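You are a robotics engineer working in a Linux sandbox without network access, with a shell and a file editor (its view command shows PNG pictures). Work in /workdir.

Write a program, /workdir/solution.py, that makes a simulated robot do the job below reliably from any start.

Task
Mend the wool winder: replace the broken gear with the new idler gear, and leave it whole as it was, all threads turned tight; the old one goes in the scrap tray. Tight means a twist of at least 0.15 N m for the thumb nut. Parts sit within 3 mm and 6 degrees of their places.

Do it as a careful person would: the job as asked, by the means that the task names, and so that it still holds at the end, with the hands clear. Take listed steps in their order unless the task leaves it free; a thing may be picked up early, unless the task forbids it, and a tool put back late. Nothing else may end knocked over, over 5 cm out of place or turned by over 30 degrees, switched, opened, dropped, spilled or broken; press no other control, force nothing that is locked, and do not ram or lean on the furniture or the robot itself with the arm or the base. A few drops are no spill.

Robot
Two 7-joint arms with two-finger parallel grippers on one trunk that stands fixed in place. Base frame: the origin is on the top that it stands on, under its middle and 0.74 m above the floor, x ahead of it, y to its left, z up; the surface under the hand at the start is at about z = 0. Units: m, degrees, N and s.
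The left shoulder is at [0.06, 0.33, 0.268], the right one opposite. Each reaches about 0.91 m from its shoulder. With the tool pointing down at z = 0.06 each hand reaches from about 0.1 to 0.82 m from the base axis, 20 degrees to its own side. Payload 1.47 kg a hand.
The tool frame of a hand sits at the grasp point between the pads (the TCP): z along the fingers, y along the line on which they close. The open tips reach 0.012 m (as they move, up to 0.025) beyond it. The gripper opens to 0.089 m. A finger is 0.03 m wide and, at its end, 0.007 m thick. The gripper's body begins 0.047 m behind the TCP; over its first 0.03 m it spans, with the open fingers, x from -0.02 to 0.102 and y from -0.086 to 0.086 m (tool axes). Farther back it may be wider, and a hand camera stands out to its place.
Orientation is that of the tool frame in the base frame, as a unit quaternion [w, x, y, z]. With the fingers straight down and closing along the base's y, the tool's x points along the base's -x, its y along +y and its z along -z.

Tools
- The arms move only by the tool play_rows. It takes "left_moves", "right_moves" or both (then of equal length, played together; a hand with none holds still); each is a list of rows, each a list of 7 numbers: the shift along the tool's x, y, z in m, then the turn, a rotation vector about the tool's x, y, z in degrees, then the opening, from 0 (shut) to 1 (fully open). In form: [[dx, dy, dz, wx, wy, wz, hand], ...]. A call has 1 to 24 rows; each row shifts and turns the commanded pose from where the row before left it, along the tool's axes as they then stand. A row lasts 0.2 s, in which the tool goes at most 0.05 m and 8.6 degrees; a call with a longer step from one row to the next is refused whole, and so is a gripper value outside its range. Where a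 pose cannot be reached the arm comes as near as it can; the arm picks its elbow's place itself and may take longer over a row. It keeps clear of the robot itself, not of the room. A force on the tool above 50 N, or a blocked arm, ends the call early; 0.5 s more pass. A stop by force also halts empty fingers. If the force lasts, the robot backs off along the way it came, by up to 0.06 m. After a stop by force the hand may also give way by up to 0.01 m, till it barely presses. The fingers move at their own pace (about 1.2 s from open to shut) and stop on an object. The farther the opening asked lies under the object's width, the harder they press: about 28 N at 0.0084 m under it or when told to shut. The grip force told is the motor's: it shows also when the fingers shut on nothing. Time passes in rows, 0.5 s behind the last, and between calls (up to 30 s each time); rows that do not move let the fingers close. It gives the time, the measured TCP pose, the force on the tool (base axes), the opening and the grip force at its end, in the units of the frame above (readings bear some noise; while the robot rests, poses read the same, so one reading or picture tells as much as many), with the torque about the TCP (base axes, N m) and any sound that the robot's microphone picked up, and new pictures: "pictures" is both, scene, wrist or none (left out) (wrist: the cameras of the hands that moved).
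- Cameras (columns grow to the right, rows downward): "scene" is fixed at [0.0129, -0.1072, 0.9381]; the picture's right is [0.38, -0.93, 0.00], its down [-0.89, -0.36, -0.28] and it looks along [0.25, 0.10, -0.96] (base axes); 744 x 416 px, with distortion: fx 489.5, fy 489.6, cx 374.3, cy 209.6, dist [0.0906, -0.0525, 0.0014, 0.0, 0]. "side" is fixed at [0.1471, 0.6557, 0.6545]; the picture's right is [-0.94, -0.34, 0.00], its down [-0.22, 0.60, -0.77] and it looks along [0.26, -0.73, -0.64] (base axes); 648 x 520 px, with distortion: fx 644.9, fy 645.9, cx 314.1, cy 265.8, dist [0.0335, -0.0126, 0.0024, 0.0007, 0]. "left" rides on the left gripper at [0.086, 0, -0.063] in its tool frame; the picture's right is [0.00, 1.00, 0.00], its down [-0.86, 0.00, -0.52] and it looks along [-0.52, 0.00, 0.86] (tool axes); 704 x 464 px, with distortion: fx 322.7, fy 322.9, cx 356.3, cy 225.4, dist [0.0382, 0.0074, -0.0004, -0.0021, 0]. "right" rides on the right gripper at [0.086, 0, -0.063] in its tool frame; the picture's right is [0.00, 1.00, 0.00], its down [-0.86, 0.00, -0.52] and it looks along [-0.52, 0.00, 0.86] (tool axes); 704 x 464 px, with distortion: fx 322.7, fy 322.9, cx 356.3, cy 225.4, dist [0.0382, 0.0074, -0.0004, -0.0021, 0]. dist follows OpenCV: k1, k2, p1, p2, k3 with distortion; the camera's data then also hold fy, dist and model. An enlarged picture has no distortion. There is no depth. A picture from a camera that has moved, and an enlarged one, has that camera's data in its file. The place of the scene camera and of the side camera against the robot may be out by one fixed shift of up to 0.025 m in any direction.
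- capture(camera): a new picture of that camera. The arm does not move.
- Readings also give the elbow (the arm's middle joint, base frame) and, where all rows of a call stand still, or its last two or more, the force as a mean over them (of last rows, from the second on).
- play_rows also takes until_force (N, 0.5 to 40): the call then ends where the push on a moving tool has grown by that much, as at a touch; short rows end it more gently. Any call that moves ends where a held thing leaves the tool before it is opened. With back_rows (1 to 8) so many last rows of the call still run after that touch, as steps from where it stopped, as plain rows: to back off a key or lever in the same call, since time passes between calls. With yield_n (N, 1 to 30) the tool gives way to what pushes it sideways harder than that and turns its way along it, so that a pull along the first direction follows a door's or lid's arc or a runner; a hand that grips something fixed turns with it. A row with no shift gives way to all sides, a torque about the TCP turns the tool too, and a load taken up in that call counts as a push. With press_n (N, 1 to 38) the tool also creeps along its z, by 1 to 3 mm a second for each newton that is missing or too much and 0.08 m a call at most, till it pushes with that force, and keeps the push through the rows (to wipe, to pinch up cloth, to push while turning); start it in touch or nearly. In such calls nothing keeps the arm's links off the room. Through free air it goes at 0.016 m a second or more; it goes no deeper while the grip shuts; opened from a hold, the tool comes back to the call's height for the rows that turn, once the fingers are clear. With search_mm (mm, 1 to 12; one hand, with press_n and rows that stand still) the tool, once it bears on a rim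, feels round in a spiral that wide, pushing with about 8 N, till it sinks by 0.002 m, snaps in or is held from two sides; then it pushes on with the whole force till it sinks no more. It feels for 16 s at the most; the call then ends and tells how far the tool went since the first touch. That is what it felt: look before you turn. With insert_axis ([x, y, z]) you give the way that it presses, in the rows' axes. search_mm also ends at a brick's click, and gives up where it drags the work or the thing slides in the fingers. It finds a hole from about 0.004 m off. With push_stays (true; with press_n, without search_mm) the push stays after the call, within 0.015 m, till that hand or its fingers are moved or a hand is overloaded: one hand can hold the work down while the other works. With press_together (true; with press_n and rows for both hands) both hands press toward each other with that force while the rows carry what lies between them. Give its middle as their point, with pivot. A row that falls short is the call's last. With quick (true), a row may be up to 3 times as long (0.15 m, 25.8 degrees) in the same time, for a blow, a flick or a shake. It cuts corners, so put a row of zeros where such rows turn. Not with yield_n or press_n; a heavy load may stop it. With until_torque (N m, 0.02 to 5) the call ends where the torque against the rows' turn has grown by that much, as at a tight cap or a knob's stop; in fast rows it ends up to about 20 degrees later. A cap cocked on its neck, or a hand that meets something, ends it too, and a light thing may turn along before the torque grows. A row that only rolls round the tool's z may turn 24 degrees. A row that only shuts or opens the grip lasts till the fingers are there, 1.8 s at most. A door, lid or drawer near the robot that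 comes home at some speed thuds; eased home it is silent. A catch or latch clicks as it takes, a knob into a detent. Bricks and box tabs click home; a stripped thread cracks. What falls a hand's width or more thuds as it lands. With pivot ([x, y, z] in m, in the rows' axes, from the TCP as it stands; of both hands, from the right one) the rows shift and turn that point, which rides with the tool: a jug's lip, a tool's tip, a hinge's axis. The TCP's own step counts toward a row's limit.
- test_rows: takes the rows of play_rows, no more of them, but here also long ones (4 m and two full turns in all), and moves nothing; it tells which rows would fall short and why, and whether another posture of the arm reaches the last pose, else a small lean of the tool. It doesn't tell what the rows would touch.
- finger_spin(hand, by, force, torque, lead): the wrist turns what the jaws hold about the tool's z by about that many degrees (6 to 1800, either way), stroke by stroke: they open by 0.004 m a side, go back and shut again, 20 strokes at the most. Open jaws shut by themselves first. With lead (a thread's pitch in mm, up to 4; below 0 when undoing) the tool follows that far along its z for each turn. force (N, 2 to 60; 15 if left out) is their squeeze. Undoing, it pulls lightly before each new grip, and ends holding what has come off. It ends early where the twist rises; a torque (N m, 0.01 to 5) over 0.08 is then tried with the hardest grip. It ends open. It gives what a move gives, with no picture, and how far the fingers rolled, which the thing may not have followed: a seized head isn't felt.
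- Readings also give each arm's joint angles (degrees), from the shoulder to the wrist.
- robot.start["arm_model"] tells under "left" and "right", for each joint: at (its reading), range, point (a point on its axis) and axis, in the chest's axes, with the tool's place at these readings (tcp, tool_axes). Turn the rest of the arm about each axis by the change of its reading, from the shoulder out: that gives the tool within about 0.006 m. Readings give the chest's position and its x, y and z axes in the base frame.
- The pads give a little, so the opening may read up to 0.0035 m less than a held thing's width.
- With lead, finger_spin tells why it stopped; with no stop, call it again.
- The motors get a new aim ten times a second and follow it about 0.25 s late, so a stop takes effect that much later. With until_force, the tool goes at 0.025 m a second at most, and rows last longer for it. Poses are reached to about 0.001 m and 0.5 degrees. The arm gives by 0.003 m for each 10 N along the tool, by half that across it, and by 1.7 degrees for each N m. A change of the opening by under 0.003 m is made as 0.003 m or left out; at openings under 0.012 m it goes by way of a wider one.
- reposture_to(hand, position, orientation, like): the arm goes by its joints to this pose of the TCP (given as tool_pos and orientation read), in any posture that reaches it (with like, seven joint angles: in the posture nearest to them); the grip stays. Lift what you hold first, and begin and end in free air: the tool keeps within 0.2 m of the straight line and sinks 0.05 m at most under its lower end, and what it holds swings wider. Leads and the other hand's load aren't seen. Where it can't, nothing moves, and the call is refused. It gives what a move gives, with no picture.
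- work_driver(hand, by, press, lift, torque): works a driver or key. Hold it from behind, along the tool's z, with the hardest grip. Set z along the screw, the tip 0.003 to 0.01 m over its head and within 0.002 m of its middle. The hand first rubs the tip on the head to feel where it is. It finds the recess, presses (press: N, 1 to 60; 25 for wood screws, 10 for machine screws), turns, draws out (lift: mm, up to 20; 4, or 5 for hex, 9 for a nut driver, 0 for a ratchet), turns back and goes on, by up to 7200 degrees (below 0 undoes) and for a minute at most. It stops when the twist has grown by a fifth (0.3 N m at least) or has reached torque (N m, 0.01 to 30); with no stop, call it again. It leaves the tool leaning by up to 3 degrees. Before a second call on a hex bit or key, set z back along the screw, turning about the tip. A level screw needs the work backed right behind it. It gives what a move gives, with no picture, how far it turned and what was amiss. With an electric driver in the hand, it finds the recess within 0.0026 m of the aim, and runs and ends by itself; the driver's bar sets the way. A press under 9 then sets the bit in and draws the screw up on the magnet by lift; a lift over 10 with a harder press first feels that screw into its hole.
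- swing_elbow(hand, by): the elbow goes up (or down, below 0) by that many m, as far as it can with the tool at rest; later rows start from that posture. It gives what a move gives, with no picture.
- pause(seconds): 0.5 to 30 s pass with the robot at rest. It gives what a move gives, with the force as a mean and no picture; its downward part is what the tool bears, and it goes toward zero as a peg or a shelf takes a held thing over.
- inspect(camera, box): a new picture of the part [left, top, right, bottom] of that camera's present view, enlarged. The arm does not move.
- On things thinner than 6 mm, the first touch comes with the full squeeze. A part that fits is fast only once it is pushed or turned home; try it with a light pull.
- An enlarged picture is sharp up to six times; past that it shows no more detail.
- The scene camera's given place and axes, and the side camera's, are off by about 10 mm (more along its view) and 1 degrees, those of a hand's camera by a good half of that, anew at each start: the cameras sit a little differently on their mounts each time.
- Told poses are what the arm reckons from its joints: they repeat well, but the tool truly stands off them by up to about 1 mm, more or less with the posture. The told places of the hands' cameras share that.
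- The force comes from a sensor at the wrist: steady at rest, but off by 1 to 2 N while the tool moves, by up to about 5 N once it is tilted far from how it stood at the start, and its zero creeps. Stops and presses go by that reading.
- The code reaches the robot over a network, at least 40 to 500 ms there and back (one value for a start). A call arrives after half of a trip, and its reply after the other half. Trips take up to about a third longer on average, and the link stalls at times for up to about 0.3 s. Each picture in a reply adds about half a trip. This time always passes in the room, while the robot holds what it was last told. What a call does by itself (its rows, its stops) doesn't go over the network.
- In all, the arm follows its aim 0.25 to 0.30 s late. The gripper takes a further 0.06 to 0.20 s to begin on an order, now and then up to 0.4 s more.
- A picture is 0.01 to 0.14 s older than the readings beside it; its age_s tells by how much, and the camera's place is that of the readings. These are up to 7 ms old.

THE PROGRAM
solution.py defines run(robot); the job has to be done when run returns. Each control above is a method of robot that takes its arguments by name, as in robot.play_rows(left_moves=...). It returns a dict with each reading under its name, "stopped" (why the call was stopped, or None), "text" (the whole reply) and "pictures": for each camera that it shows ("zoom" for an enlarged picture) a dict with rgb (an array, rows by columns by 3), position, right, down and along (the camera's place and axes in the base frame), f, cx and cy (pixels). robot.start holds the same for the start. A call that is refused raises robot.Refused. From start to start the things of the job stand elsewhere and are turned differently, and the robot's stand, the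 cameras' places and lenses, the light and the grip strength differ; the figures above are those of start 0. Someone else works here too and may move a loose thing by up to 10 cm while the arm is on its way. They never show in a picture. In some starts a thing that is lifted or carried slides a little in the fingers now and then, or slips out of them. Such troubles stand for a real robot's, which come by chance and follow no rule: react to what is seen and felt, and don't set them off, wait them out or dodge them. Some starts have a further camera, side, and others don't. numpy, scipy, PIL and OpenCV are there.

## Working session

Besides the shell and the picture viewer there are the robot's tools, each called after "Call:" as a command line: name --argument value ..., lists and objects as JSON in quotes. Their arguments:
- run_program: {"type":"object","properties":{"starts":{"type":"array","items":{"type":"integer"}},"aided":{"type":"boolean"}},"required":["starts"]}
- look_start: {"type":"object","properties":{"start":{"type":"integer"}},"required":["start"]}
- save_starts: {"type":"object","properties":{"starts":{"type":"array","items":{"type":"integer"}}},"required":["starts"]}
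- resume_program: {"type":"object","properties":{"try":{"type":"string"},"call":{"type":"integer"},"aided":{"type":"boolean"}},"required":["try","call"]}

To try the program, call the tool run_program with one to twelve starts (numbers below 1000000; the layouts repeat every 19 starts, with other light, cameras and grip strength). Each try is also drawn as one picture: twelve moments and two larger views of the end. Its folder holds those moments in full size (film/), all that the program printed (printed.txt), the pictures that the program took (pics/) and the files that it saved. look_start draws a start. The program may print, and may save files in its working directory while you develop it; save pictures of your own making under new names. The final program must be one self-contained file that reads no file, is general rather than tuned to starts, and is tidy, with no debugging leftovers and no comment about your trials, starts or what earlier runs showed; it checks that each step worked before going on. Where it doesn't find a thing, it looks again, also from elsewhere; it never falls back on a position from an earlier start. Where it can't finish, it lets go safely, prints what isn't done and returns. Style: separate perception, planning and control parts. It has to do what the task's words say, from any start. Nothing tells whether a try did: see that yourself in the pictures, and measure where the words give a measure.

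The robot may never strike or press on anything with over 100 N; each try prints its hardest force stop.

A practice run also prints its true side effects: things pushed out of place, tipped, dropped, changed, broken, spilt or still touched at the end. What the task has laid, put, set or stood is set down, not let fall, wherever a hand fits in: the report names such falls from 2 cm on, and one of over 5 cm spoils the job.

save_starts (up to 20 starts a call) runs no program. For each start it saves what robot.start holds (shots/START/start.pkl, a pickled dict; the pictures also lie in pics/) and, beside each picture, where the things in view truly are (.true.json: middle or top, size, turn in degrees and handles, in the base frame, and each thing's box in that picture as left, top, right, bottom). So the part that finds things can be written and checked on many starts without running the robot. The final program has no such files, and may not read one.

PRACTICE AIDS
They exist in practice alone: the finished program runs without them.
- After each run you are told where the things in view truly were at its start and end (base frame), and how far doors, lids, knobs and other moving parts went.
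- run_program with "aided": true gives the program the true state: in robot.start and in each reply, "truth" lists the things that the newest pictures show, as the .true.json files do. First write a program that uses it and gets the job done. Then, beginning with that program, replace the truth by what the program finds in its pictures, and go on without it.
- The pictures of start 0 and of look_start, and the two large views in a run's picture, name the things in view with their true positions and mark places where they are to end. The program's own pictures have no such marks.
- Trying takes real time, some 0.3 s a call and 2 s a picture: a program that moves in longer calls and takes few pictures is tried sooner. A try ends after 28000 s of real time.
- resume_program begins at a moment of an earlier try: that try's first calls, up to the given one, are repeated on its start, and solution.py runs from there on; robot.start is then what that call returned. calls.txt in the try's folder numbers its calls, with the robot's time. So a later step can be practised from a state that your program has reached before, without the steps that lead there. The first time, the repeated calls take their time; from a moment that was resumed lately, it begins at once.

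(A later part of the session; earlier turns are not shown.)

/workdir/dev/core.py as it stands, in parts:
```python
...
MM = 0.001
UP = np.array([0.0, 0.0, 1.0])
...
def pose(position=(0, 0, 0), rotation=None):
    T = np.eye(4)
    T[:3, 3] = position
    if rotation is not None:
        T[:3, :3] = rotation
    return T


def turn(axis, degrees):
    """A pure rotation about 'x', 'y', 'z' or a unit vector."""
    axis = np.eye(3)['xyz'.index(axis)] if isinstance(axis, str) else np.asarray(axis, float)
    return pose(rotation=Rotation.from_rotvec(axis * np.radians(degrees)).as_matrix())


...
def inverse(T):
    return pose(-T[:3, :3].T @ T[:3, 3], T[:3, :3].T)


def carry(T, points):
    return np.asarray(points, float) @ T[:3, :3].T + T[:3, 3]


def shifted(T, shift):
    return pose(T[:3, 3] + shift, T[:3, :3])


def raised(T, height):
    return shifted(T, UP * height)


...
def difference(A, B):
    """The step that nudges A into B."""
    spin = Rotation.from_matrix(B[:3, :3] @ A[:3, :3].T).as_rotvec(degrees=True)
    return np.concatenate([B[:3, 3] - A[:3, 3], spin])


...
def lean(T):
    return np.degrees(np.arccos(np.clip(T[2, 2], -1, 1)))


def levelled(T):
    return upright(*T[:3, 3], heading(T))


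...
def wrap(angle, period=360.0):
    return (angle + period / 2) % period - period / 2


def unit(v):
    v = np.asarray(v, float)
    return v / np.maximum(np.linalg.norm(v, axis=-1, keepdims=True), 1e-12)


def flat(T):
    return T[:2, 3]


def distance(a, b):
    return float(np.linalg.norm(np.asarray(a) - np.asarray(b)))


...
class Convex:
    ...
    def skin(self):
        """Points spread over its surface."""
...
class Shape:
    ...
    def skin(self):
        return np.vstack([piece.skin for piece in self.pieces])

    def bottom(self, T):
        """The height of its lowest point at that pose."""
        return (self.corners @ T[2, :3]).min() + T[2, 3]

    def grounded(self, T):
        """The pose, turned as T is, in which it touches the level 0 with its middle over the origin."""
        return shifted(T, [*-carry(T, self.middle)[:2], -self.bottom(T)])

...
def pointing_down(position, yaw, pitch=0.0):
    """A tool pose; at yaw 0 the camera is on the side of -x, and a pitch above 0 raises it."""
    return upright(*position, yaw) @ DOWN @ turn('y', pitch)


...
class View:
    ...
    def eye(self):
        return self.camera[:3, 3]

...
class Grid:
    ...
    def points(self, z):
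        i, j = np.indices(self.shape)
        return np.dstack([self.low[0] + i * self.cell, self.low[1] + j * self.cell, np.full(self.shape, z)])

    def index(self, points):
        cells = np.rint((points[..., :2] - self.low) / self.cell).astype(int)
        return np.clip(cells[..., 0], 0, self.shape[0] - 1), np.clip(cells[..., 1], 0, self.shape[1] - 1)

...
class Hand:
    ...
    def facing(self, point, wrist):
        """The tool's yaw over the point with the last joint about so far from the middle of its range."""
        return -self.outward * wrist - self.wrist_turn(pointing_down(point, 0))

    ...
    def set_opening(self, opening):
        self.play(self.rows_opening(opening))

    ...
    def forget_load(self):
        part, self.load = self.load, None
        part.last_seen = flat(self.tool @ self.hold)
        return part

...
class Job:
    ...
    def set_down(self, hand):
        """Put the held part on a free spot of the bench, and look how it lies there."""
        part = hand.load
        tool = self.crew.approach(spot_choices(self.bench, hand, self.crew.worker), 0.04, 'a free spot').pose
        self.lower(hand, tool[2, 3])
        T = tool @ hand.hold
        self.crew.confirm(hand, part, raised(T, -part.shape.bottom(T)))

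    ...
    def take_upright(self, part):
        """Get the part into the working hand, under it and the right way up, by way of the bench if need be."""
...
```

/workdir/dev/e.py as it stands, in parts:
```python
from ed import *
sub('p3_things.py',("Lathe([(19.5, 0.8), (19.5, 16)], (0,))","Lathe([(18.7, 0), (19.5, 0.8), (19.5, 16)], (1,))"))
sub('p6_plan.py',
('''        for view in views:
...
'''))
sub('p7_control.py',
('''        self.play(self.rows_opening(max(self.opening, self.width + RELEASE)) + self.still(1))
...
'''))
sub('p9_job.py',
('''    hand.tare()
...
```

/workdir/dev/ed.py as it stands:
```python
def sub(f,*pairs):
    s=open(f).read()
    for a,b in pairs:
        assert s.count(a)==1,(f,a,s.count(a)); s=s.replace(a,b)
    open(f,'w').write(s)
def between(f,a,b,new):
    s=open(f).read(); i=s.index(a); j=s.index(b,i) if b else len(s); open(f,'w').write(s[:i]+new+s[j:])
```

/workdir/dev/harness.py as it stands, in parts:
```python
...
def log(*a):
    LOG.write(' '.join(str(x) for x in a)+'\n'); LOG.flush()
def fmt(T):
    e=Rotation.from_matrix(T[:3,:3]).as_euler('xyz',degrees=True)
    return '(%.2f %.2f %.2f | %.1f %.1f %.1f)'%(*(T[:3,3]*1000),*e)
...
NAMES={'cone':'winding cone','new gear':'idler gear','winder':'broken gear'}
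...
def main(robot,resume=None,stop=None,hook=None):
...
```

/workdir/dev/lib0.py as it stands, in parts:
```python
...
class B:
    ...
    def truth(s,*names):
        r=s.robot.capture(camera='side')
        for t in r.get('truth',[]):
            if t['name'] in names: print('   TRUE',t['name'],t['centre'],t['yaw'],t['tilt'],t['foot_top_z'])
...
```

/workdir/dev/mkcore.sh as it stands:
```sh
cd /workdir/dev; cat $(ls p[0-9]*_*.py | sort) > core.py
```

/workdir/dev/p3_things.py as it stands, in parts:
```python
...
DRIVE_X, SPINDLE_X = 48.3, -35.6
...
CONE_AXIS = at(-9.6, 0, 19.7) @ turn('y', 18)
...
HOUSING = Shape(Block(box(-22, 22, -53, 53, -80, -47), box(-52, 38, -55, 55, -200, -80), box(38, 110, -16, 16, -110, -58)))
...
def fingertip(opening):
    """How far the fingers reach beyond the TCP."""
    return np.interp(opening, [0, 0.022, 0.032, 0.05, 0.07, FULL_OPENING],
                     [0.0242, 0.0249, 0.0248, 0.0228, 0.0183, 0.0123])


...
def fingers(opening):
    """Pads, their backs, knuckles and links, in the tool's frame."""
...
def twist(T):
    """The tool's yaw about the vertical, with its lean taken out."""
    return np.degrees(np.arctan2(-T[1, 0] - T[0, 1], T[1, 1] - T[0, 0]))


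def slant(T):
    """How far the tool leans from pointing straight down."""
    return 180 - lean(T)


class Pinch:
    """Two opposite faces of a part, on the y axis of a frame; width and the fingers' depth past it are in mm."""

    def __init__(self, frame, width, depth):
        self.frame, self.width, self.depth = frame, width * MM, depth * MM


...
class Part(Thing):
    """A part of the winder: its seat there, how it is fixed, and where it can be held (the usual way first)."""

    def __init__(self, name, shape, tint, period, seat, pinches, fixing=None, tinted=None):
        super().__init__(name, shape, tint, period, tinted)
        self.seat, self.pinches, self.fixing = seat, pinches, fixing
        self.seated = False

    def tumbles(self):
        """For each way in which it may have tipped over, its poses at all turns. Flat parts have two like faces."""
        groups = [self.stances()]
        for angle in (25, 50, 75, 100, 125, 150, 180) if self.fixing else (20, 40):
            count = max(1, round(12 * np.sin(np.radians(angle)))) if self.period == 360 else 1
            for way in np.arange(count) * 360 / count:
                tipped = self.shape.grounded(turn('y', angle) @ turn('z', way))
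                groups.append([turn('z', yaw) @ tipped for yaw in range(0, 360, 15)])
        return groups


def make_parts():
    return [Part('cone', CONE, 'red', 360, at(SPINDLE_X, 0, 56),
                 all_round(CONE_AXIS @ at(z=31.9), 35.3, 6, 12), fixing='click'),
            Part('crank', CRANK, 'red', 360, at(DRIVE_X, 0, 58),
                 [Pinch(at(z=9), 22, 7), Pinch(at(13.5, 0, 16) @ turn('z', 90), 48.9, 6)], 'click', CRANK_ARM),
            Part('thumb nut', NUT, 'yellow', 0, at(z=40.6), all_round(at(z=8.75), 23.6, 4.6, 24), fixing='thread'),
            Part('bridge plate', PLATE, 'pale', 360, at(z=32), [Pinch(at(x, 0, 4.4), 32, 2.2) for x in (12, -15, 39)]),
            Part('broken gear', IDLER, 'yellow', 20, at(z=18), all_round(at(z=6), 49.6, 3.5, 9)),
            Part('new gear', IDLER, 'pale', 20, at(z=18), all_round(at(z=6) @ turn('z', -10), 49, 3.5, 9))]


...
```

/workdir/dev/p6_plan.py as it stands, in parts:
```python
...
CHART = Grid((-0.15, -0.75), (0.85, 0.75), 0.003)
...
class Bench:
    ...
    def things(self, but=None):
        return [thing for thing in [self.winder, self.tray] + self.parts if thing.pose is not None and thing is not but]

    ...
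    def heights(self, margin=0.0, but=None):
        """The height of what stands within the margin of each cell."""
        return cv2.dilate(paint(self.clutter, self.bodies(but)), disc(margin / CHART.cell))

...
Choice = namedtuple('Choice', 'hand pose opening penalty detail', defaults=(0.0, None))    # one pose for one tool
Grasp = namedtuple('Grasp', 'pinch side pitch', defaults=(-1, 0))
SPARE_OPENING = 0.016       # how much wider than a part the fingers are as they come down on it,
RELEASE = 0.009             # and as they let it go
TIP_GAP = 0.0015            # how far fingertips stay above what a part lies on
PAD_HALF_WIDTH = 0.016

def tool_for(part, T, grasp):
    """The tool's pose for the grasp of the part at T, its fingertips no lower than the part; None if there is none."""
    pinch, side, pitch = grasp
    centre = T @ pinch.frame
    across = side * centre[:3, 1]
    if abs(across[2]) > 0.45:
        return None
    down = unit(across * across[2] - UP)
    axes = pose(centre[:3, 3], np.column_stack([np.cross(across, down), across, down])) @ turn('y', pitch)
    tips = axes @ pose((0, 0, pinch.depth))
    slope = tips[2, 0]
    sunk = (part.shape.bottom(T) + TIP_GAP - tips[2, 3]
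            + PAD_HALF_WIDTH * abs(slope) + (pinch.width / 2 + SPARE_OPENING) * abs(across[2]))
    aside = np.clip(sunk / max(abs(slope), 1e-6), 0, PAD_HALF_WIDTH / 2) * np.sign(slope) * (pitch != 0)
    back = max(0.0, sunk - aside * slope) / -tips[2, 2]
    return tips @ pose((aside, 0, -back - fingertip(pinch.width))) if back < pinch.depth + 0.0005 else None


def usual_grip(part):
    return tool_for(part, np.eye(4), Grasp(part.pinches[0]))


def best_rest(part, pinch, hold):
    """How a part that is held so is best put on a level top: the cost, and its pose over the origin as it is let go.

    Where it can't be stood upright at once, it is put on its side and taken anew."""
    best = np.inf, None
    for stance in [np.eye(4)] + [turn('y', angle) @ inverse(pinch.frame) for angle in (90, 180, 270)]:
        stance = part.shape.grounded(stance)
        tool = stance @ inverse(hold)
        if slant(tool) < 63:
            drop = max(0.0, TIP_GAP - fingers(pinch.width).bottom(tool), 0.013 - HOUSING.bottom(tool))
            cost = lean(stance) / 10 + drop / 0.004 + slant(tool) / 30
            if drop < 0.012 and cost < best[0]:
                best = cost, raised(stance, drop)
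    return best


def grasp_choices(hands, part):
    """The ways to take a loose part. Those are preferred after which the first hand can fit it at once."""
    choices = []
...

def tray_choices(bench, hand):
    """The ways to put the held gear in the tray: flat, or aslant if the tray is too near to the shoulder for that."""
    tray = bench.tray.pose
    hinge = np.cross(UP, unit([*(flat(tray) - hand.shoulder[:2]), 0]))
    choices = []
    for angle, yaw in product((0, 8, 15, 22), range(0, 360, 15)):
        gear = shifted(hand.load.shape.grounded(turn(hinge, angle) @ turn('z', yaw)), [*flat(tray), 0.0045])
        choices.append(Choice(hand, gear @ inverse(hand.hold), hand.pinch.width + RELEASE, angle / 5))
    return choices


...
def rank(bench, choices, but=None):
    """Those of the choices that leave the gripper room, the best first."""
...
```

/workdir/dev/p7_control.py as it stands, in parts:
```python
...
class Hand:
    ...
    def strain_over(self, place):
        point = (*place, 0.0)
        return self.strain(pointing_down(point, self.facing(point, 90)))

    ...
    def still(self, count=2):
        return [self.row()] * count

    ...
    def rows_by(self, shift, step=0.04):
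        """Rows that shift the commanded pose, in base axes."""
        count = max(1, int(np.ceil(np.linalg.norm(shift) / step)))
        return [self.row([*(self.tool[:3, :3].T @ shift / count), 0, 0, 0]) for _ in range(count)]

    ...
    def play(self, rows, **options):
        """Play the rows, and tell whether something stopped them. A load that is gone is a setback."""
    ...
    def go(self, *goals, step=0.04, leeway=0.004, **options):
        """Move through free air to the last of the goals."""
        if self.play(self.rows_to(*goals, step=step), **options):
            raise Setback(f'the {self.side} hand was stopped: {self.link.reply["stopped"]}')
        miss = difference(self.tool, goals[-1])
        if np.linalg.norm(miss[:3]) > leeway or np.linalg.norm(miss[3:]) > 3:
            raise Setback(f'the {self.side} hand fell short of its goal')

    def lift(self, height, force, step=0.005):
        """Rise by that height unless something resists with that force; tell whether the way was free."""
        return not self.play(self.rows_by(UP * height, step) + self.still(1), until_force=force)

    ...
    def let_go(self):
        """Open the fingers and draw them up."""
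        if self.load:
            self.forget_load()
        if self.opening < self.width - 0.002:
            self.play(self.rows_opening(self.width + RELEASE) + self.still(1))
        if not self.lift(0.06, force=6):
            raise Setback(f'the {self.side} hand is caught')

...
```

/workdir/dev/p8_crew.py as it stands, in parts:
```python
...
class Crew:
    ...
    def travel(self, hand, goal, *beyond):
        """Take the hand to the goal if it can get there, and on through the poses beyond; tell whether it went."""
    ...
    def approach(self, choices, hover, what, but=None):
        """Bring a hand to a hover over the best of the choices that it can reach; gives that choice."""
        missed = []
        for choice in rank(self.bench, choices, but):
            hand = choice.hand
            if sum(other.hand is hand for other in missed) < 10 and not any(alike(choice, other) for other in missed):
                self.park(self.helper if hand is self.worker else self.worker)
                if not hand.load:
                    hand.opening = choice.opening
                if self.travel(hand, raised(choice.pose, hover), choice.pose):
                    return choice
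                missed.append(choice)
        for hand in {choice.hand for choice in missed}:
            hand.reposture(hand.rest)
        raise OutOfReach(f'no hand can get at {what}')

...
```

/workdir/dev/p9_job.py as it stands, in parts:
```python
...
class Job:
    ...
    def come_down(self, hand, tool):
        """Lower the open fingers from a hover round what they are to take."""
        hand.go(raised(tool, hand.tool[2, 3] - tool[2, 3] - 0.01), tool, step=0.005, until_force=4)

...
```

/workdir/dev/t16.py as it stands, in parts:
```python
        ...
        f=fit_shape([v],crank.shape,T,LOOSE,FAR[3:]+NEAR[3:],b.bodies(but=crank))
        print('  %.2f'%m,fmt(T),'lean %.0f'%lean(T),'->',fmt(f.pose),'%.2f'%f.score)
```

```bash
cd /workdir/dev; python3 - <<'EOF'
from ed import *
between('p6_plan.py','def tool_for(','def tray_choices(','''def tool_for(part, T, grasp):
    """The tool's pose for the grasp of the part at T, its fingertips no lower than the part; None if there is none."""
    pinch, side, pitch = grasp
    centre = T @ pinch.frame
    across = side * centre[:3, 1]
    if abs(across[2]) > 0.45:
        return None
    if abs(across[2]) < 0.12:
        across = unit(across * [1, 1, 0])
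    down = unit(across * across[2] - UP)
    axes = pose(centre[:3, 3], np.column_stack([np.cross(across, down), across, down])) @ turn('y', pitch)
    tips = axes @ pose((0, 0, pinch.depth))
    slope = tips[2, 0]
    sunk = (part.shape.bottom(T) + TIP_GAP - tips[2, 3]
            + PAD_HALF_WIDTH * abs(slope) + (pinch.width / 2 + SPARE_OPENING) * abs(across[2]))
    aside = np.clip(sunk / max(abs(slope), 1e-6), 0, 0.01) * np.sign(slope) * (pitch != 0)
    back = max(0.0, sunk - aside * slope) / -tips[2, 2]
    return tips @ pose((aside, 0, -back - fingertip(pinch.width))) if back < 0.8 * pinch.depth else None


def usual_grip(part):
    return tool_for(part, np.eye(4), Grasp(part.pinches[0]))


def best_rest(part, pinch, hold):
    """How a part that is held so is best put on a level top: the cost, and its pose over the origin as it is let go.

    It may be let go leaning, as far as it rights itself. If it can't be stood up at once, it is put on its side."""
    stances = [(turn(pinch.frame[:3, 1], share * part.steady), abs(share)) for share in (0, 0.5, -0.5, 1, -1)]
    stances += [(turn('y', angle) @ inverse(pinch.frame), None) for angle in (90, 180, 270)]
    best = np.inf, None
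    for stance, risk in stances:
        stance = part.shape.grounded(stance)
        tool = stance @ inverse(hold)
        if slant(tool) < 66:
            drop = max(0.0, TIP_GAP - fingers(pinch.width).bottom(tool), 0.013 - HOUSING.bottom(tool))
            cost = (lean(stance) / 5 if risk is None else 1.5 * risk) + drop / 0.003 + slant(tool) / 30
            if drop < 0.012 and cost < best[0]:
                best = cost, raised(stance, drop)
    return best


def ways_to_take(part, T):
    """The grasps of a part at T, each with its cost and tool pose. The cheapest let it be fitted at once."""
    ways = []
    for pinch, side, pitch in product(part.pinches, (-1, 1), (0, 15, -15, 28, -28, 38, -38, 48, -48, 58, -58)):
        grasp = Grasp(pinch, side, pitch)
        tool = tool_for(part, T, grasp)
        if tool is not None and HOUSING.bottom(tool) > 0.012:
            cost = best_rest(part, pinch, inverse(tool) @ T)[0] + slant(tool) / 30 + 2 * (slant(tool) > 12)
            if part.period == 360:
                cost += 2 * (pinch is not part.pinches[0]) + (side > 0)
            ways.append((cost, tool, grasp))
    return sorted(ways, key=lambda way: way[0])


def grasp_choices(hands, part):
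    return [Choice(hand, tool, grasp.pinch.width + SPARE_OPENING, cost + 3 * rank, grasp)
            for cost, tool, grasp in ways_to_take(part, part.pose) for rank, hand in enumerate(hands)]


def spot_choices(bench, hand, worker):
    """The ways to put the held part down clear of everything and of the work to come, handy for the worker."""
    part = hand.load
    _, rest = best_rest(part, hand.pinch, hand.hold)
    if rest is None:
        return []
    sites = [carry(bench.winder.pose, (x * MM, 0, 0))[:2] for x in (SPINDLE_X, 0, DRIVE_X, 100)]
    sites += [flat(thing.pose) for thing in bench.things(but=bench.winder)]
    plan = CHART.points(0.0)
    from_work = np.min([np.linalg.norm(plan[..., :2] - site, axis=2) for site in sites], axis=0)
    room = np.minimum(ndimage.distance_transform_edt(bench.heights() == 0) * CHART.cell,
                      from_work - (0.11 if part.shape.corners[:, 2].max() > 0.05 else 0.05))
    places = plan[::4, ::4][room[::4, ::4] > 0.015]
    effort = np.array([distance(place[:2], flat(bench.winder.pose)) / 0.1 + worker.strain_over(place[:2])
                       + (hand is not worker) * min(hand.strain_over(place[:2]), 5) for place in places])
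    bearings = np.degrees(np.arctan2(*(places - worker.shoulder).T[1::-1]))
    lying = lean(rest) > 45
    next_ways = ways_to_take(part, rest if lying else part.shape.grounded(levelled(rest)))[:12]
    choices = []
    for yaw in range(0, 360, 45):
        spin = twist(hand.tool) - twist(rest @ inverse(hand.hold)) + yaw
        stance = turn('z', spin) @ rest
        spare = room[CHART.index(places[:, None] + carry(stance, part.shape.skin[::7]))].min(axis=1)
        later = np.min([cost + (wrap(twist(tool) + spin - bearings - 180) / 130) ** 4 for cost, tool, _ in next_ways], axis=0)
        cost = effort + later + abs(wrap(yaw)) / 180 - np.minimum(spare, 0.13 if lying else 0.045) / 0.012
        cost[spare < 0.008] = np.inf
        choices += [Choice(hand, shifted(stance, places[i]) @ inverse(hand.hold), hand.pinch.width + RELEASE, cost[i])
                    for i in np.argsort(cost)[:120]]
    return choices


''')
sub('p3_things.py',('''    """A part of the winder: its seat there, how it is fixed, and where it can be held (the usual way first)."""

    def __init__(self, name, shape, tint, period, seat, pinches, fixing=None, tinted=None):
        super().__init__(name, shape, tint, period, tinted)
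        self.seat, self.pinches, self.fixing = seat, pinches, fixing
''','''    """A part of the winder: its seat there, where it can be held (the usual way first), from what lean it rights
    itself, and how it is fixed."""

    def __init__(self, name, shape, tint, period, seat, pinches, steady, fixing=None, tinted=None):
        super().__init__(name, shape, tint, period, tinted)
        self.seat, self.pinches, self.steady, self.fixing = seat, pinches, steady, fixing
'''),("35.3, 6, 12), fixing='click')","35.3, 6, 12), 6, 'click')"),("48.9, 6)], 'click'","48.9, 6)], 18, 'click'"),
("23.6, 4.6, 24), fixing='thread')","23.6, 4.6, 24), 24, 'thread')"),("for x in (12, -15, 39)])","for x in (12, -15, 39)], 6)"),
("49.6, 3.5, 9))","49.6, 3.5, 9), 15)"),("49, 3.5, 9))]","49, 3.5, 9), 15)]"),
("class Pinch:",'''def backed(T, length):
    """The tool's pose drawn back upward, within the planes of its fingers."""
    across = T[:3, 1]
    return shifted(T, unit(UP - across * across[2]) * length)


class Pinch:'''))
sub('p8_crew.py',("self.travel(hand, raised(choice.pose, hover), choice.pose)","self.travel(hand, backed(choice.pose, hover), choice.pose)"))
sub('p9_job.py',("hand.go(raised(tool, hand.tool[2, 3] - tool[2, 3] - 0.01), tool,","hand.go(backed(tool, hand.tool[2, 3] - tool[2, 3] - 0.01), tool,"))
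sub('p7_control.py',("        if not self.lift(0.06, force=6):","        if self.play(self.rows_by(difference(self.tool, backed(self.tool, 0.06))[:3], 0.005) + self.still(1), until_force=6):"))
EOF
sh mkcore.sh; cat > t17.py <<'EOF'
from ov import *
import time
parts=make_parts()
def show(part,T):
    T=part.shape.grounded(T); t=time.time(); W=ways_to_take(part,T); print(part.name,fmt(T),'lean %.0f'%lean(T),len(W),'%.2fs'%(time.time()-t))
    for c,tool,g in W[:4]:
        hold=inverse(tool)@T; _,rest=best_rest(part,g.pinch,hold)
        print('     cost %.1f pinch %d side %d pitch %d'%(c,part.pinches.index(g.pinch),g.side,g.pitch),'housing %.0f'%(HOUSING.bottom(tool)*1000),'' if rest is None else '| rest lean %.0f slant %.0f drop %.1f housing %.0f'%(lean(rest),slant(rest@inverse(hold)),part.shape.bottom(rest)*1000,HOUSING.bottom(rest@inverse(hold))*1000))
show(parts[1],pose(rotation=Rotation.from_euler('xyz',[90.8,4.7,0],degrees=True).as_matrix()))
for a in (90,180,47): show(parts[2],turn('y',a))
for roll in (0,90,180): show(parts[0],turn('y',102.8)@turn('z',roll)@inverse(CONE_AXIS))
show(parts[5],turn('y',90))
show(parts[3],turn('y',180))
for p in parts: print(p.name,fmt(usual_grip(p)))
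EOF
python3 t17.py
```

```text
crank (-13.48 19.25 11.10 | 90.8 4.7 -0.0) lean 91 16 0.01s
     cost 7.6 pinch 1 side -1 pitch 58 housing 26 | rest lean 9 slant 24 drop 0.5 housing 38
     cost 7.9 pinch 1 side -1 pitch 48 housing 44 | rest lean 18 slant 25 drop 0.0 housing 36
     cost 9.1 pinch 1 side -1 pitch 38 housing 53 | rest lean 18 slant 35 drop 3.5 housing 15
     cost 11.0 pinch 1 side 1 pitch -15 housing 55 | rest lean 18 slant 58 drop 6.1 housing 25
thumb nut (-6.95 0.00 12.25 | -0.0 90.0 0.0) lean 90 68 0.04s
     cost 5.7 pinch 0 side 1 pitch 58 housing 27 | rest lean 24 slant 8 drop 0.0 housing 72
     cost 5.7 pinch 1 side 1 pitch 58 housing 23 | rest lean 24 slant 8 drop 0.0 housing 73
     cost 5.7 pinch 23 side -1 pitch 58 housing 23 | rest lean 24 slant 8 drop 0.0 housing 73
     cost 6.2 pinch 0 side 1 pitch 48 housing 45 | rest lean 24 slant 18 drop 1.4 housing 51
thumb nut (-0.00 0.00 13.90 | 180.0 0.0 180.0) lean 180 240 0.12s
     cost 36.0 pinch 1 side -1 pitch 0 housing 73 | rest lean 180 slant 0 drop 0.0 housing 73
     cost 36.0 pinch 1 side 1 pitch 0 housing 73 | rest lean 180 slant 0 drop 0.0 housing 73
     cost 36.0 pinch 7 side -1 pitch 0 housing 73 | rest lean 180 slant 0 drop 0.0 housing 73
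     cost 36.0 pinch 7 side 1 pitch 0 housing 73 | rest lean 180 slant 0 drop 0.0 housing 73
thumb nut (-5.08 0.00 5.75 | 0.0 47.0 0.0) lean 47 84 0.05s
     cost 2.6 pinch 0 side -1 pitch 0 housing 79 | rest lean 24 slant 23 drop 0.9 housing 65
     cost 2.6 pinch 0 side 1 pitch 0 housing 79 | rest lean 24 slant 23 drop 0.9 housing 41
     cost 2.8 pinch 2 side -1 pitch 0 housing 68 | rest lean 24 slant 22 drop 0.7 housing 66
     cost 2.8 pinch 2 side 1 pitch 0 housing 68 | rest lean 24 slant 22 drop 0.7 housing 43
cone (-47.72 0.00 19.77 | 0.0 84.8 0.0) lean 85 54 0.03s
     cost 4.8 pinch 0 side -1 pitch -38 housing 17 | rest lean 0 slant 47 drop 0.0 housing 79
     cost 4.8 pinch 0 side -1 pitch -28 housing 40 | rest lean 0 slant 57 drop 0.0 housing 60
     cost 5.8 pinch 0 side 1 pitch 38 housing 62 | rest lean 0 slant 47 drop 0.0 housing 22
     cost 5.8 pinch 0 side 1 pitch 58 housing 32 | rest lean 0 slant 27 drop 0.0 housing 69
cone (-43.50 19.07 34.61 | 102.2 3.9 72.4) lean 102 54 0.02s
     cost 7.4 pinch 7 side -1 pitch 58 housing 20 | rest lean 0 slant 43 drop 0.0 housing 31
     cost 7.5 pinch 6 side -1 pitch 58 housing 32 | rest lean 0 slant 48 drop 0.0 housing 23
     cost 8.1 pinch 7 side -1 pitch 48 housing 38 | rest lean 3 slant 50 drop 0.0 housing 17
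     cost 8.4 pinch 5 side -1 pitch 58 housing 20 | rest lean 3 slant 49 drop 0.0 housing 17
cone (-39.27 0.00 49.45 | 180.0 -59.2 0.0) lean 121 54 0.02s
     cost 11.1 pinch 0 side -1 pitch 58 housing 32 | rest lean 6 slant 57 drop 11.4 housing 13
     cost 22.0 pinch 0 side -1 pitch 0 housing 89 | rest lean 108 slant 13 drop 0.0 housing 80
     cost 23.0 pinch 0 side 1 pitch 0 housing 89 | rest lean 108 slant 13 drop 0.0 housing 89
     cost 24.2 pinch 0 side -1 pitch 15 housing 82 | rest lean 108 slant 2 drop 0.0 housing 95
new gear (-6.00 0.00 24.88 | -0.0 90.0 0.0) lean 90 36 0.02s
     cost 6.0 pinch 0 side 1 pitch 58 housing 24 | rest lean 15 slant 17 drop 0.0 housing 54
     cost 6.0 pinch 1 side 1 pitch 58 housing 24 | rest lean 15 slant 17 drop 0.0 housing 54
     cost 6.0 pinch 0 side 1 pitch 48 housing 43 | rest lean 15 slant 27 drop 0.0 housing 31
     cost 6.0 pinch 1 side 1 pitch 48 housing 43 | rest lean 15 slant 27 drop 0.0 housing 31
bridge plate (12.00 0.00 8.70 | 180.0 0.0 180.0) lean 180 18 0.01s
     cost 36.0 pinch 0 side -1 pitch 0 housing 74 | rest lean 180 slant 0 drop 0.0 housing 74
     cost 37.0 pinch 0 side 1 pitch 0 housing 74 | rest lean 180 slant 0 drop 0.0 housing 74
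     cost 38.0 pinch 1 side -1 pitch 0 housing 74 | rest lean 180 slant 0 drop 0.0 housing 74
     cost 38.0 pinch 2 side -1 pitch 0 housing 74 | rest lean 180 slant 0 drop 0.0 housing 74
cone (0.26 0.00 68.47 | 180.0 0.0 0.0)
crank (0.00 0.00 26.90 | 180.0 0.0 0.0)
thumb nut (0.00 0.00 29.03 | 180.0 0.0 0.0)
bridge plate (12.00 0.00 27.00 | 180.0 0.0 0.0)
broken gear (0.00 0.00 25.34 | 180.0 0.0 0.0)
new gear (0.00 0.00 25.41 | 180.0 0.0 -10.0)/workdir/dev/t17.py:10: UserWarning: Gimbal lock detected. Setting third angle to zero since it is not possible to uniquely determine all angles.
  for a in (90,180,47): show(parts[2],turn('y',a))
/workdir/dev/t17.py:12: UserWarning: Gimbal lock detected. Setting third angle to zero since it is not possible to uniquely determine all angles.
  show(parts[5],turn('y',90))
```

```bash
cd /workdir/dev; sed -i 's/if drop < 0.012 and cost < best/if drop < 0.015 and cost < best/' p6_plan.py; sh mkcore.sh; python3 t17.py 2>/dev/null | grep -A3 "lean 180 240"; cat > drops.py <<'EOF'
"""dev only: deliberate drops"""
from harness import *
from functools import partial
def drop(job,P,name,pitch,height,place=None,yaw=None,roll=0):
    part=[p for p in job.bench.parts if p.name==name][0]
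    hand=job.take_upright(part)
    if place is None:
        c=rank(job.bench,spot_choices(job.bench,hand,hand))[0]; place=flat(c.pose)
    T=pointing_down((*place,0.2),hand.facing((*place,0),0) if yaw is None else yaw,pitch)@turn('x',roll)
    T=shifted(T,[*(np.array(place)-flat(T@hand.hold)),height-part.shape.bottom(T@hand.hold)])
    assert job.crew.travel(hand,T)
    hand.forget_load(); hand.set_opening(0.088); hand.play(hand.rows_by(UP*0.1)+hand.still(4))
    P.capture(camera='scene'); t=P.truth[NAMES.get(name,name)]; log('DROPPED',name,t['centre'],t.get('yaw'),t.get('tilt')); print('dropped',name,t['centre'],t.get('tilt'))
def recover(job,name):
    part=[p for p in job.bench.parts if p.name==name][0]
    job.set_down(job.take_upright(part))
def part(job,name): return [p for p in job.bench.parts if p.name==name][0]
EOF
grep -E "^=== step" ../runs/032_start17/log.txt | cut -c1-70; cat > ../solution.py <<'EOF'
import sys; sys.path.insert(0,'/workdir/dev')
import harness; from drops import *
def hook(job,P):
    S=[]
    for name,pitch,h in (('cone',55,0.03),('crank',55,0.05),('thumb nut',60,0.07)):
        S+=[('drop',partial(drop,job,P,name,pitch,h)),('recover',partial(recover,job,name))]
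    return S
def run(robot): harness.main(robot,resume='/workdir/runs/032_start17/state05.pkl',hook=hook)
EOF
```

```text
thumb nut (-0.00 0.00 13.90 | 180.0 0.0 180.0) lean 180 240 0.12s
     cost 27.2 pinch 0 side -1 pitch -28 housing 31 | rest lean 90 slant 62 drop 12.6 housing 19
     cost 27.2 pinch 3 side -1 pitch -28 housing 31 | rest lean 90 slant 62 drop 12.6 housing 19
     cost 27.2 pinch 6 side -1 pitch -28 housing 31 | rest lean 90 slant 62 drop 12.6 housing 19
=== step 0 look over the bench call 0 real 0 cpu 0
=== step 1 take off the cone call 30 real 101 cpu 5
=== step 2 take off the crank call 44 real 151 cpu 6
=== step 3 take off the thumb nut call 58 real 201 cpu 7
=== step 4 take off the bridge plate call 124 real 538 cpu 8
=== step 5 put the broken gear in the scrap tray call 138 real 588 cpu
=== step 6 fit the new gear call 155 real 643 cpu 9
=== step 7 fit the bridge plate call 174 real 699 cpu 10
=== step 8 fit the thumb nut call 192 real 758 cpu 10
=== step 9 fit the crank call 256 real 1084 cpu 11
=== step 10 fit the cone call 282 real 1155 cpu 11
=== step 11 take the hands away call 310 real 1241 cpu 12
```

Call:
resume_program --try "032_start17" --call 138 --aided true

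```text
start 17: the program ran to its end; ended at 567 s after 135 calls; force stops 0; side effects: ww nut is still touched; picture: runs/035_start17/film.png
truly, at the start (base frame, m): drive gear middle [0.365, 0.045, 0.043], turned -90.0 degrees; spindle gear middle [0.365, -0.039, 0.042], turned -90.0 degrees; idler gear middle [0.207, 0.064, 0.006], turned -148.0 degrees; bridge plate middle [0.365, 0.009, 0.036], turned -90.0 degrees; thumb nut middle [0.365, -0.003, 0.048], turned -90.0 degrees; crank middle [0.365, 0.059, 0.077], turned -90.0 degrees; winding cone middle [0.365, -0.043, 0.104], turned -90.0 degrees; broken gear middle [0.365, -0.003, 0.024], turned -90.0 degrees; dish top [0.244, -0.138, 0.004], turned -96.0 degrees; wool winder leaflet middle [0.579, 0.1, 0.133], turned -90.0 degrees; scrap tray middle [0.244, -0.138, 0.009], turned -96.0 degrees; finial middle [0.355, 0.34, 0.015], turned -180.0 degrees
truly, at the end (base frame, m): drive gear middle [0.365, 0.045, 0.043], turned -90.0 degrees; spindle gear middle [0.365, -0.039, 0.042], turned -90.0 degrees; idler gear middle [0.207, 0.064, 0.006], turned -148.0 degrees; bridge plate middle [0.318, -0.246, 0.005], turned -135.0 degrees; thumb nut middle [0.162, -0.043, 0.022], turned -10.0 degrees; crank middle [0.258, -0.029, 0.019], turned -80.0 degrees; winding cone middle [0.486, -0.187, 0.048], turned -60.0 degrees; broken gear middle [0.365, -0.003, 0.024], turned -90.0 degrees; dish top [0.244, -0.138, 0.004], turned -96.0 degrees; scrap tray middle [0.244, -0.138, 0.009], turned -96.0 degrees; padded arm middle [0.273, 0.484, 0.007], turned -86.0 degrees; bust section middle [0.408, 0.45, 0.04], turned -100.0 degrees; dress form foot middle [0.335, 0.6, 0.013], turned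 -90.0 degrees; padded arm middle [0.272, 0.404, 0.007], turned -93.0 degrees; finial middle [0.355, 0.34, 0.015], turned -180.0 degrees; wool winder leaflet middle [0.579, 0.1, 0.133], turned -90.0 degrees
dropped cone [0.429, -0.349, 0.027] 89
#188 Setback: the right hand was stopped: stopped in row 16 (right hand): the force on the tool changed by as much as was asked; the commanded pose now lies on the row's line, as far along as the tool got.
dropped crank [0.283, -0.011, 0.019] 0
Traceback (most recent call last):
  File "/workdir/dev/harness.py", line 109, in main
    if not job.attempt(step): print('GAVE UP at',name); job.give_up(); break
           ~~~~~~~~~~~^^^^^^
  File "/workdir/dev/core.py", line 1696, in attempt
    step()
    ~~~~^^
  File "/workdir/dev/drops.py", line 11, in drop
    assert job.crew.travel(hand,T)
           ~~~~~~~~~~~~~~~^^^^^^^^
AssertionError
```

```bash
cd /workdir; cat > dev/short.sh <<'EOF'
# usage: short.sh [run] : outline of a run
R=${1:-$(ls /workdir/runs | tail -1)}
grep -E "===|PRINT|DROPPED|rec .* NO|Traceback|Error|rank.*\(-?1, |rank 0|close_on|lower/feel_down|cand" /workdir/runs/$R/log.txt | sed -E 's/ +/ /g; s/ d \[[^]]*\]//; s/ n [0-9]+ tint [0-9.]+ fits [0-9]+ [0-9.]+s//; s/ j3.*j7 -?[0-9]*//; s/[a-z_/]*\/(close_on|feel_down)[a-z_/]*/\1/; s/ Tz [-0-9.]+//; s/\.[0-9]+//g' | cut -c1-${2:-150}
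EOF
sh dev/short.sh
```

```text
=== step 0 drop call 138 real 0 cpu 1
 rank 171 of 480 ('r (462 -193 68 | 0 0 -89) pen 0 str 0', (-1, 0)) 0s
#144 323s close_on r (462 -193 68 | -0 0 -89) F [0. 0 0. ] w 35/28
DROPPED cone [0, -0, 0] -86 89
=== step 1 recover call 152 real 42 cpu 2
 cand cone [(449, -342, 112), (361, -436, 15)] 0s
 rank 42 of 144 ('r (410 -346 34 | -22 56 156) pen 14 str 1', (1, 58)) 0s
#170 364s close_on r (423 -342 42 | 11 14 171) F [0 0. 0] w 36/28
#176 377s feel_down r (555 -400 50 | 0 1 169) F [0 0 0] w 36/27 TOUCH
 rec cone NO (600 -408 43 | -161 -74 151) score 0 mid [ 555 -401 26] TRUE [ 559. -396. 27.] yaw -79 tilt 86
 cand cone [(585, -400, -30), (462, -441, 38), (505, -333, -68)] 0s
 rank 36 of 144 ('r (543 -397 37 | -32 53 152) pen 8 str 0', (1, 58)) 0s
 rank 36 of 144 ('r (546 -399 39 | -38 51 148) pen 8 str 0', (1, 58)) 0s
PRINT Setback: the right hand was stopped: stopped in row 16 (right hand): the force on the tool changed by as much as was asked; the commanded pose n
 rank 36 of 144 ('r (544 -397 36 | -30 54 153) pen 9 str 0', (1, 58)) 0s
#195 411s close_on r (543 -395 34 | -23 55 157) F [0 0. 0] w 35/28
#202 428s feel_down r (512 -182 64 | 25 -43 115) F [ 0 -0 0] w 35/28 TOUCH
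#203 429s feel_down r (512 -182 64 | 25 -43 115) F [ 0 -0 0] w 35/28 TOUCH
#204 431s feel_down r (512 -182 64 | 25 -43 115) F [ 0. -0 0] w 35/28 TOUCH
 rec cone NO (487 -181 -0 | -0 0 34) score 0 mid [ 484 -183 48] TRUE [ 480. -173. 48.] yaw -60 tilt 0
 cand cone [] 1s
 cand cone [(478, -170, 120), (545, -425, 60)] 0s
 rank 141 of 480 ('r (479 -168 68 | 0 0 -66) pen 0 str 0', (-1, 0)) 0s
#219 464s close_on r (478 -169 68 | -0 -0 -59) F [0 0. 0. ] w 35/28
#224 475s feel_down r (484 -182 68 | 0 -0 -59) F [0 0. 0] w 35/28 TOUCH
=== step 2 drop call 228 real 243 cpu 20
 rank 40 of 64 ('r (248 -27 26 | -0 0 -134) pen 0 str 0', (-1, 0)) 0s
#234 492s close_on r (249 -27 26 | -0 -0 -135) F [0 0. 0. ] w 22/28
DROPPED crank [0, -0, 0] -125 0
=== step 3 recover call 242 real 280 cpu 22
 cand crank [(275, -24, 60), (275, -19, 53), (528, -36, 75)] 1s
 rank 36 of 64 ('r (274 -22 26 | 0 0 -124) pen 0 str 0', (-1, 0)) 0s
#254 534s close_on r (274 -22 26 | -0 -0 -124) F [0 0. 0. ] w 22/28
#259 546s feel_down r (260 -42 26 | -0 -0 -79) F [ 0 -0 0] w 22/28 TOUCH
=== step 4 drop call 263 real 341 cpu 28
 rank 449 of 768 ('r (162 -41 29 | 0 0 -119) pen 0 str 0', (1, 0)) 0s
#269 563s close_on r (161 -41 28 | -0 0 -119) F [ 0 -0 0. ] w 23/28
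Traceback (most recent call last):
AssertionError
```

```bash
cd /workdir; ls dev; wc -l dev/p[0-9]*_*.py; ls runs | tail -8; cat solution.py
```

```text
DESIGN.md
P1.pkl
P2.pkl
__pycache__
bias.py
brief.sh
c11.png
c13.png
c15.png
c17.png
c3.png
c6.png
c8.png
c9.png
core.py
drops.py
e.py
ed.py
harness.py
joint.py
lib0.py
m.png
m1.png
m2.png
mkcore.sh
mont.py
mount0.pkl
old1
ov.py
p1_geometry.py
p2_solids.py
p3_things.py
p4_fit.py
p5_find.py
p6_plan.py
p7_control.py
p8_crew.py
p9_job.py
pfit.py
seg.sh
shapes_param.py
short.sh
summ.py
t1.py
t10.py
t11.py
t12.py
t13.py
t14.py
t15.py
t16.py
t17.py
t2.py
t3.py
t4.py
t5.py
t6.py
t7.py
t8.py
t9.py
tools.py
  100 dev/p1_geometry.py
  221 dev/p2_solids.py
  152 dev/p3_things.py
  191 dev/p4_fit.py
  148 dev/p5_find.py
  284 dev/p6_plan.py
  276 dev/p7_control.py
  195 dev/p8_crew.py
  315 dev/p9_job.py
 1882 total
032_start5
032_start6
032_start7
032_start8
032_start9
033_start8
034_start8
035_start17
import sys; sys.path.insert(0,'/workdir/dev')
import harness; from drops import *
def hook(job,P):
    S=[]
    for name,pitch,h in (('cone',55,0.03),('crank',55,0.05),('thumb nut',60,0.07)):
        S+=[('drop',partial(drop,job,P,name,pitch,h)),('recover',partial(recover,job,name))]
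    return S
def run(robot): harness.main(robot,resume='/workdir/runs/032_start17/state05.pkl',hook=hook)
```

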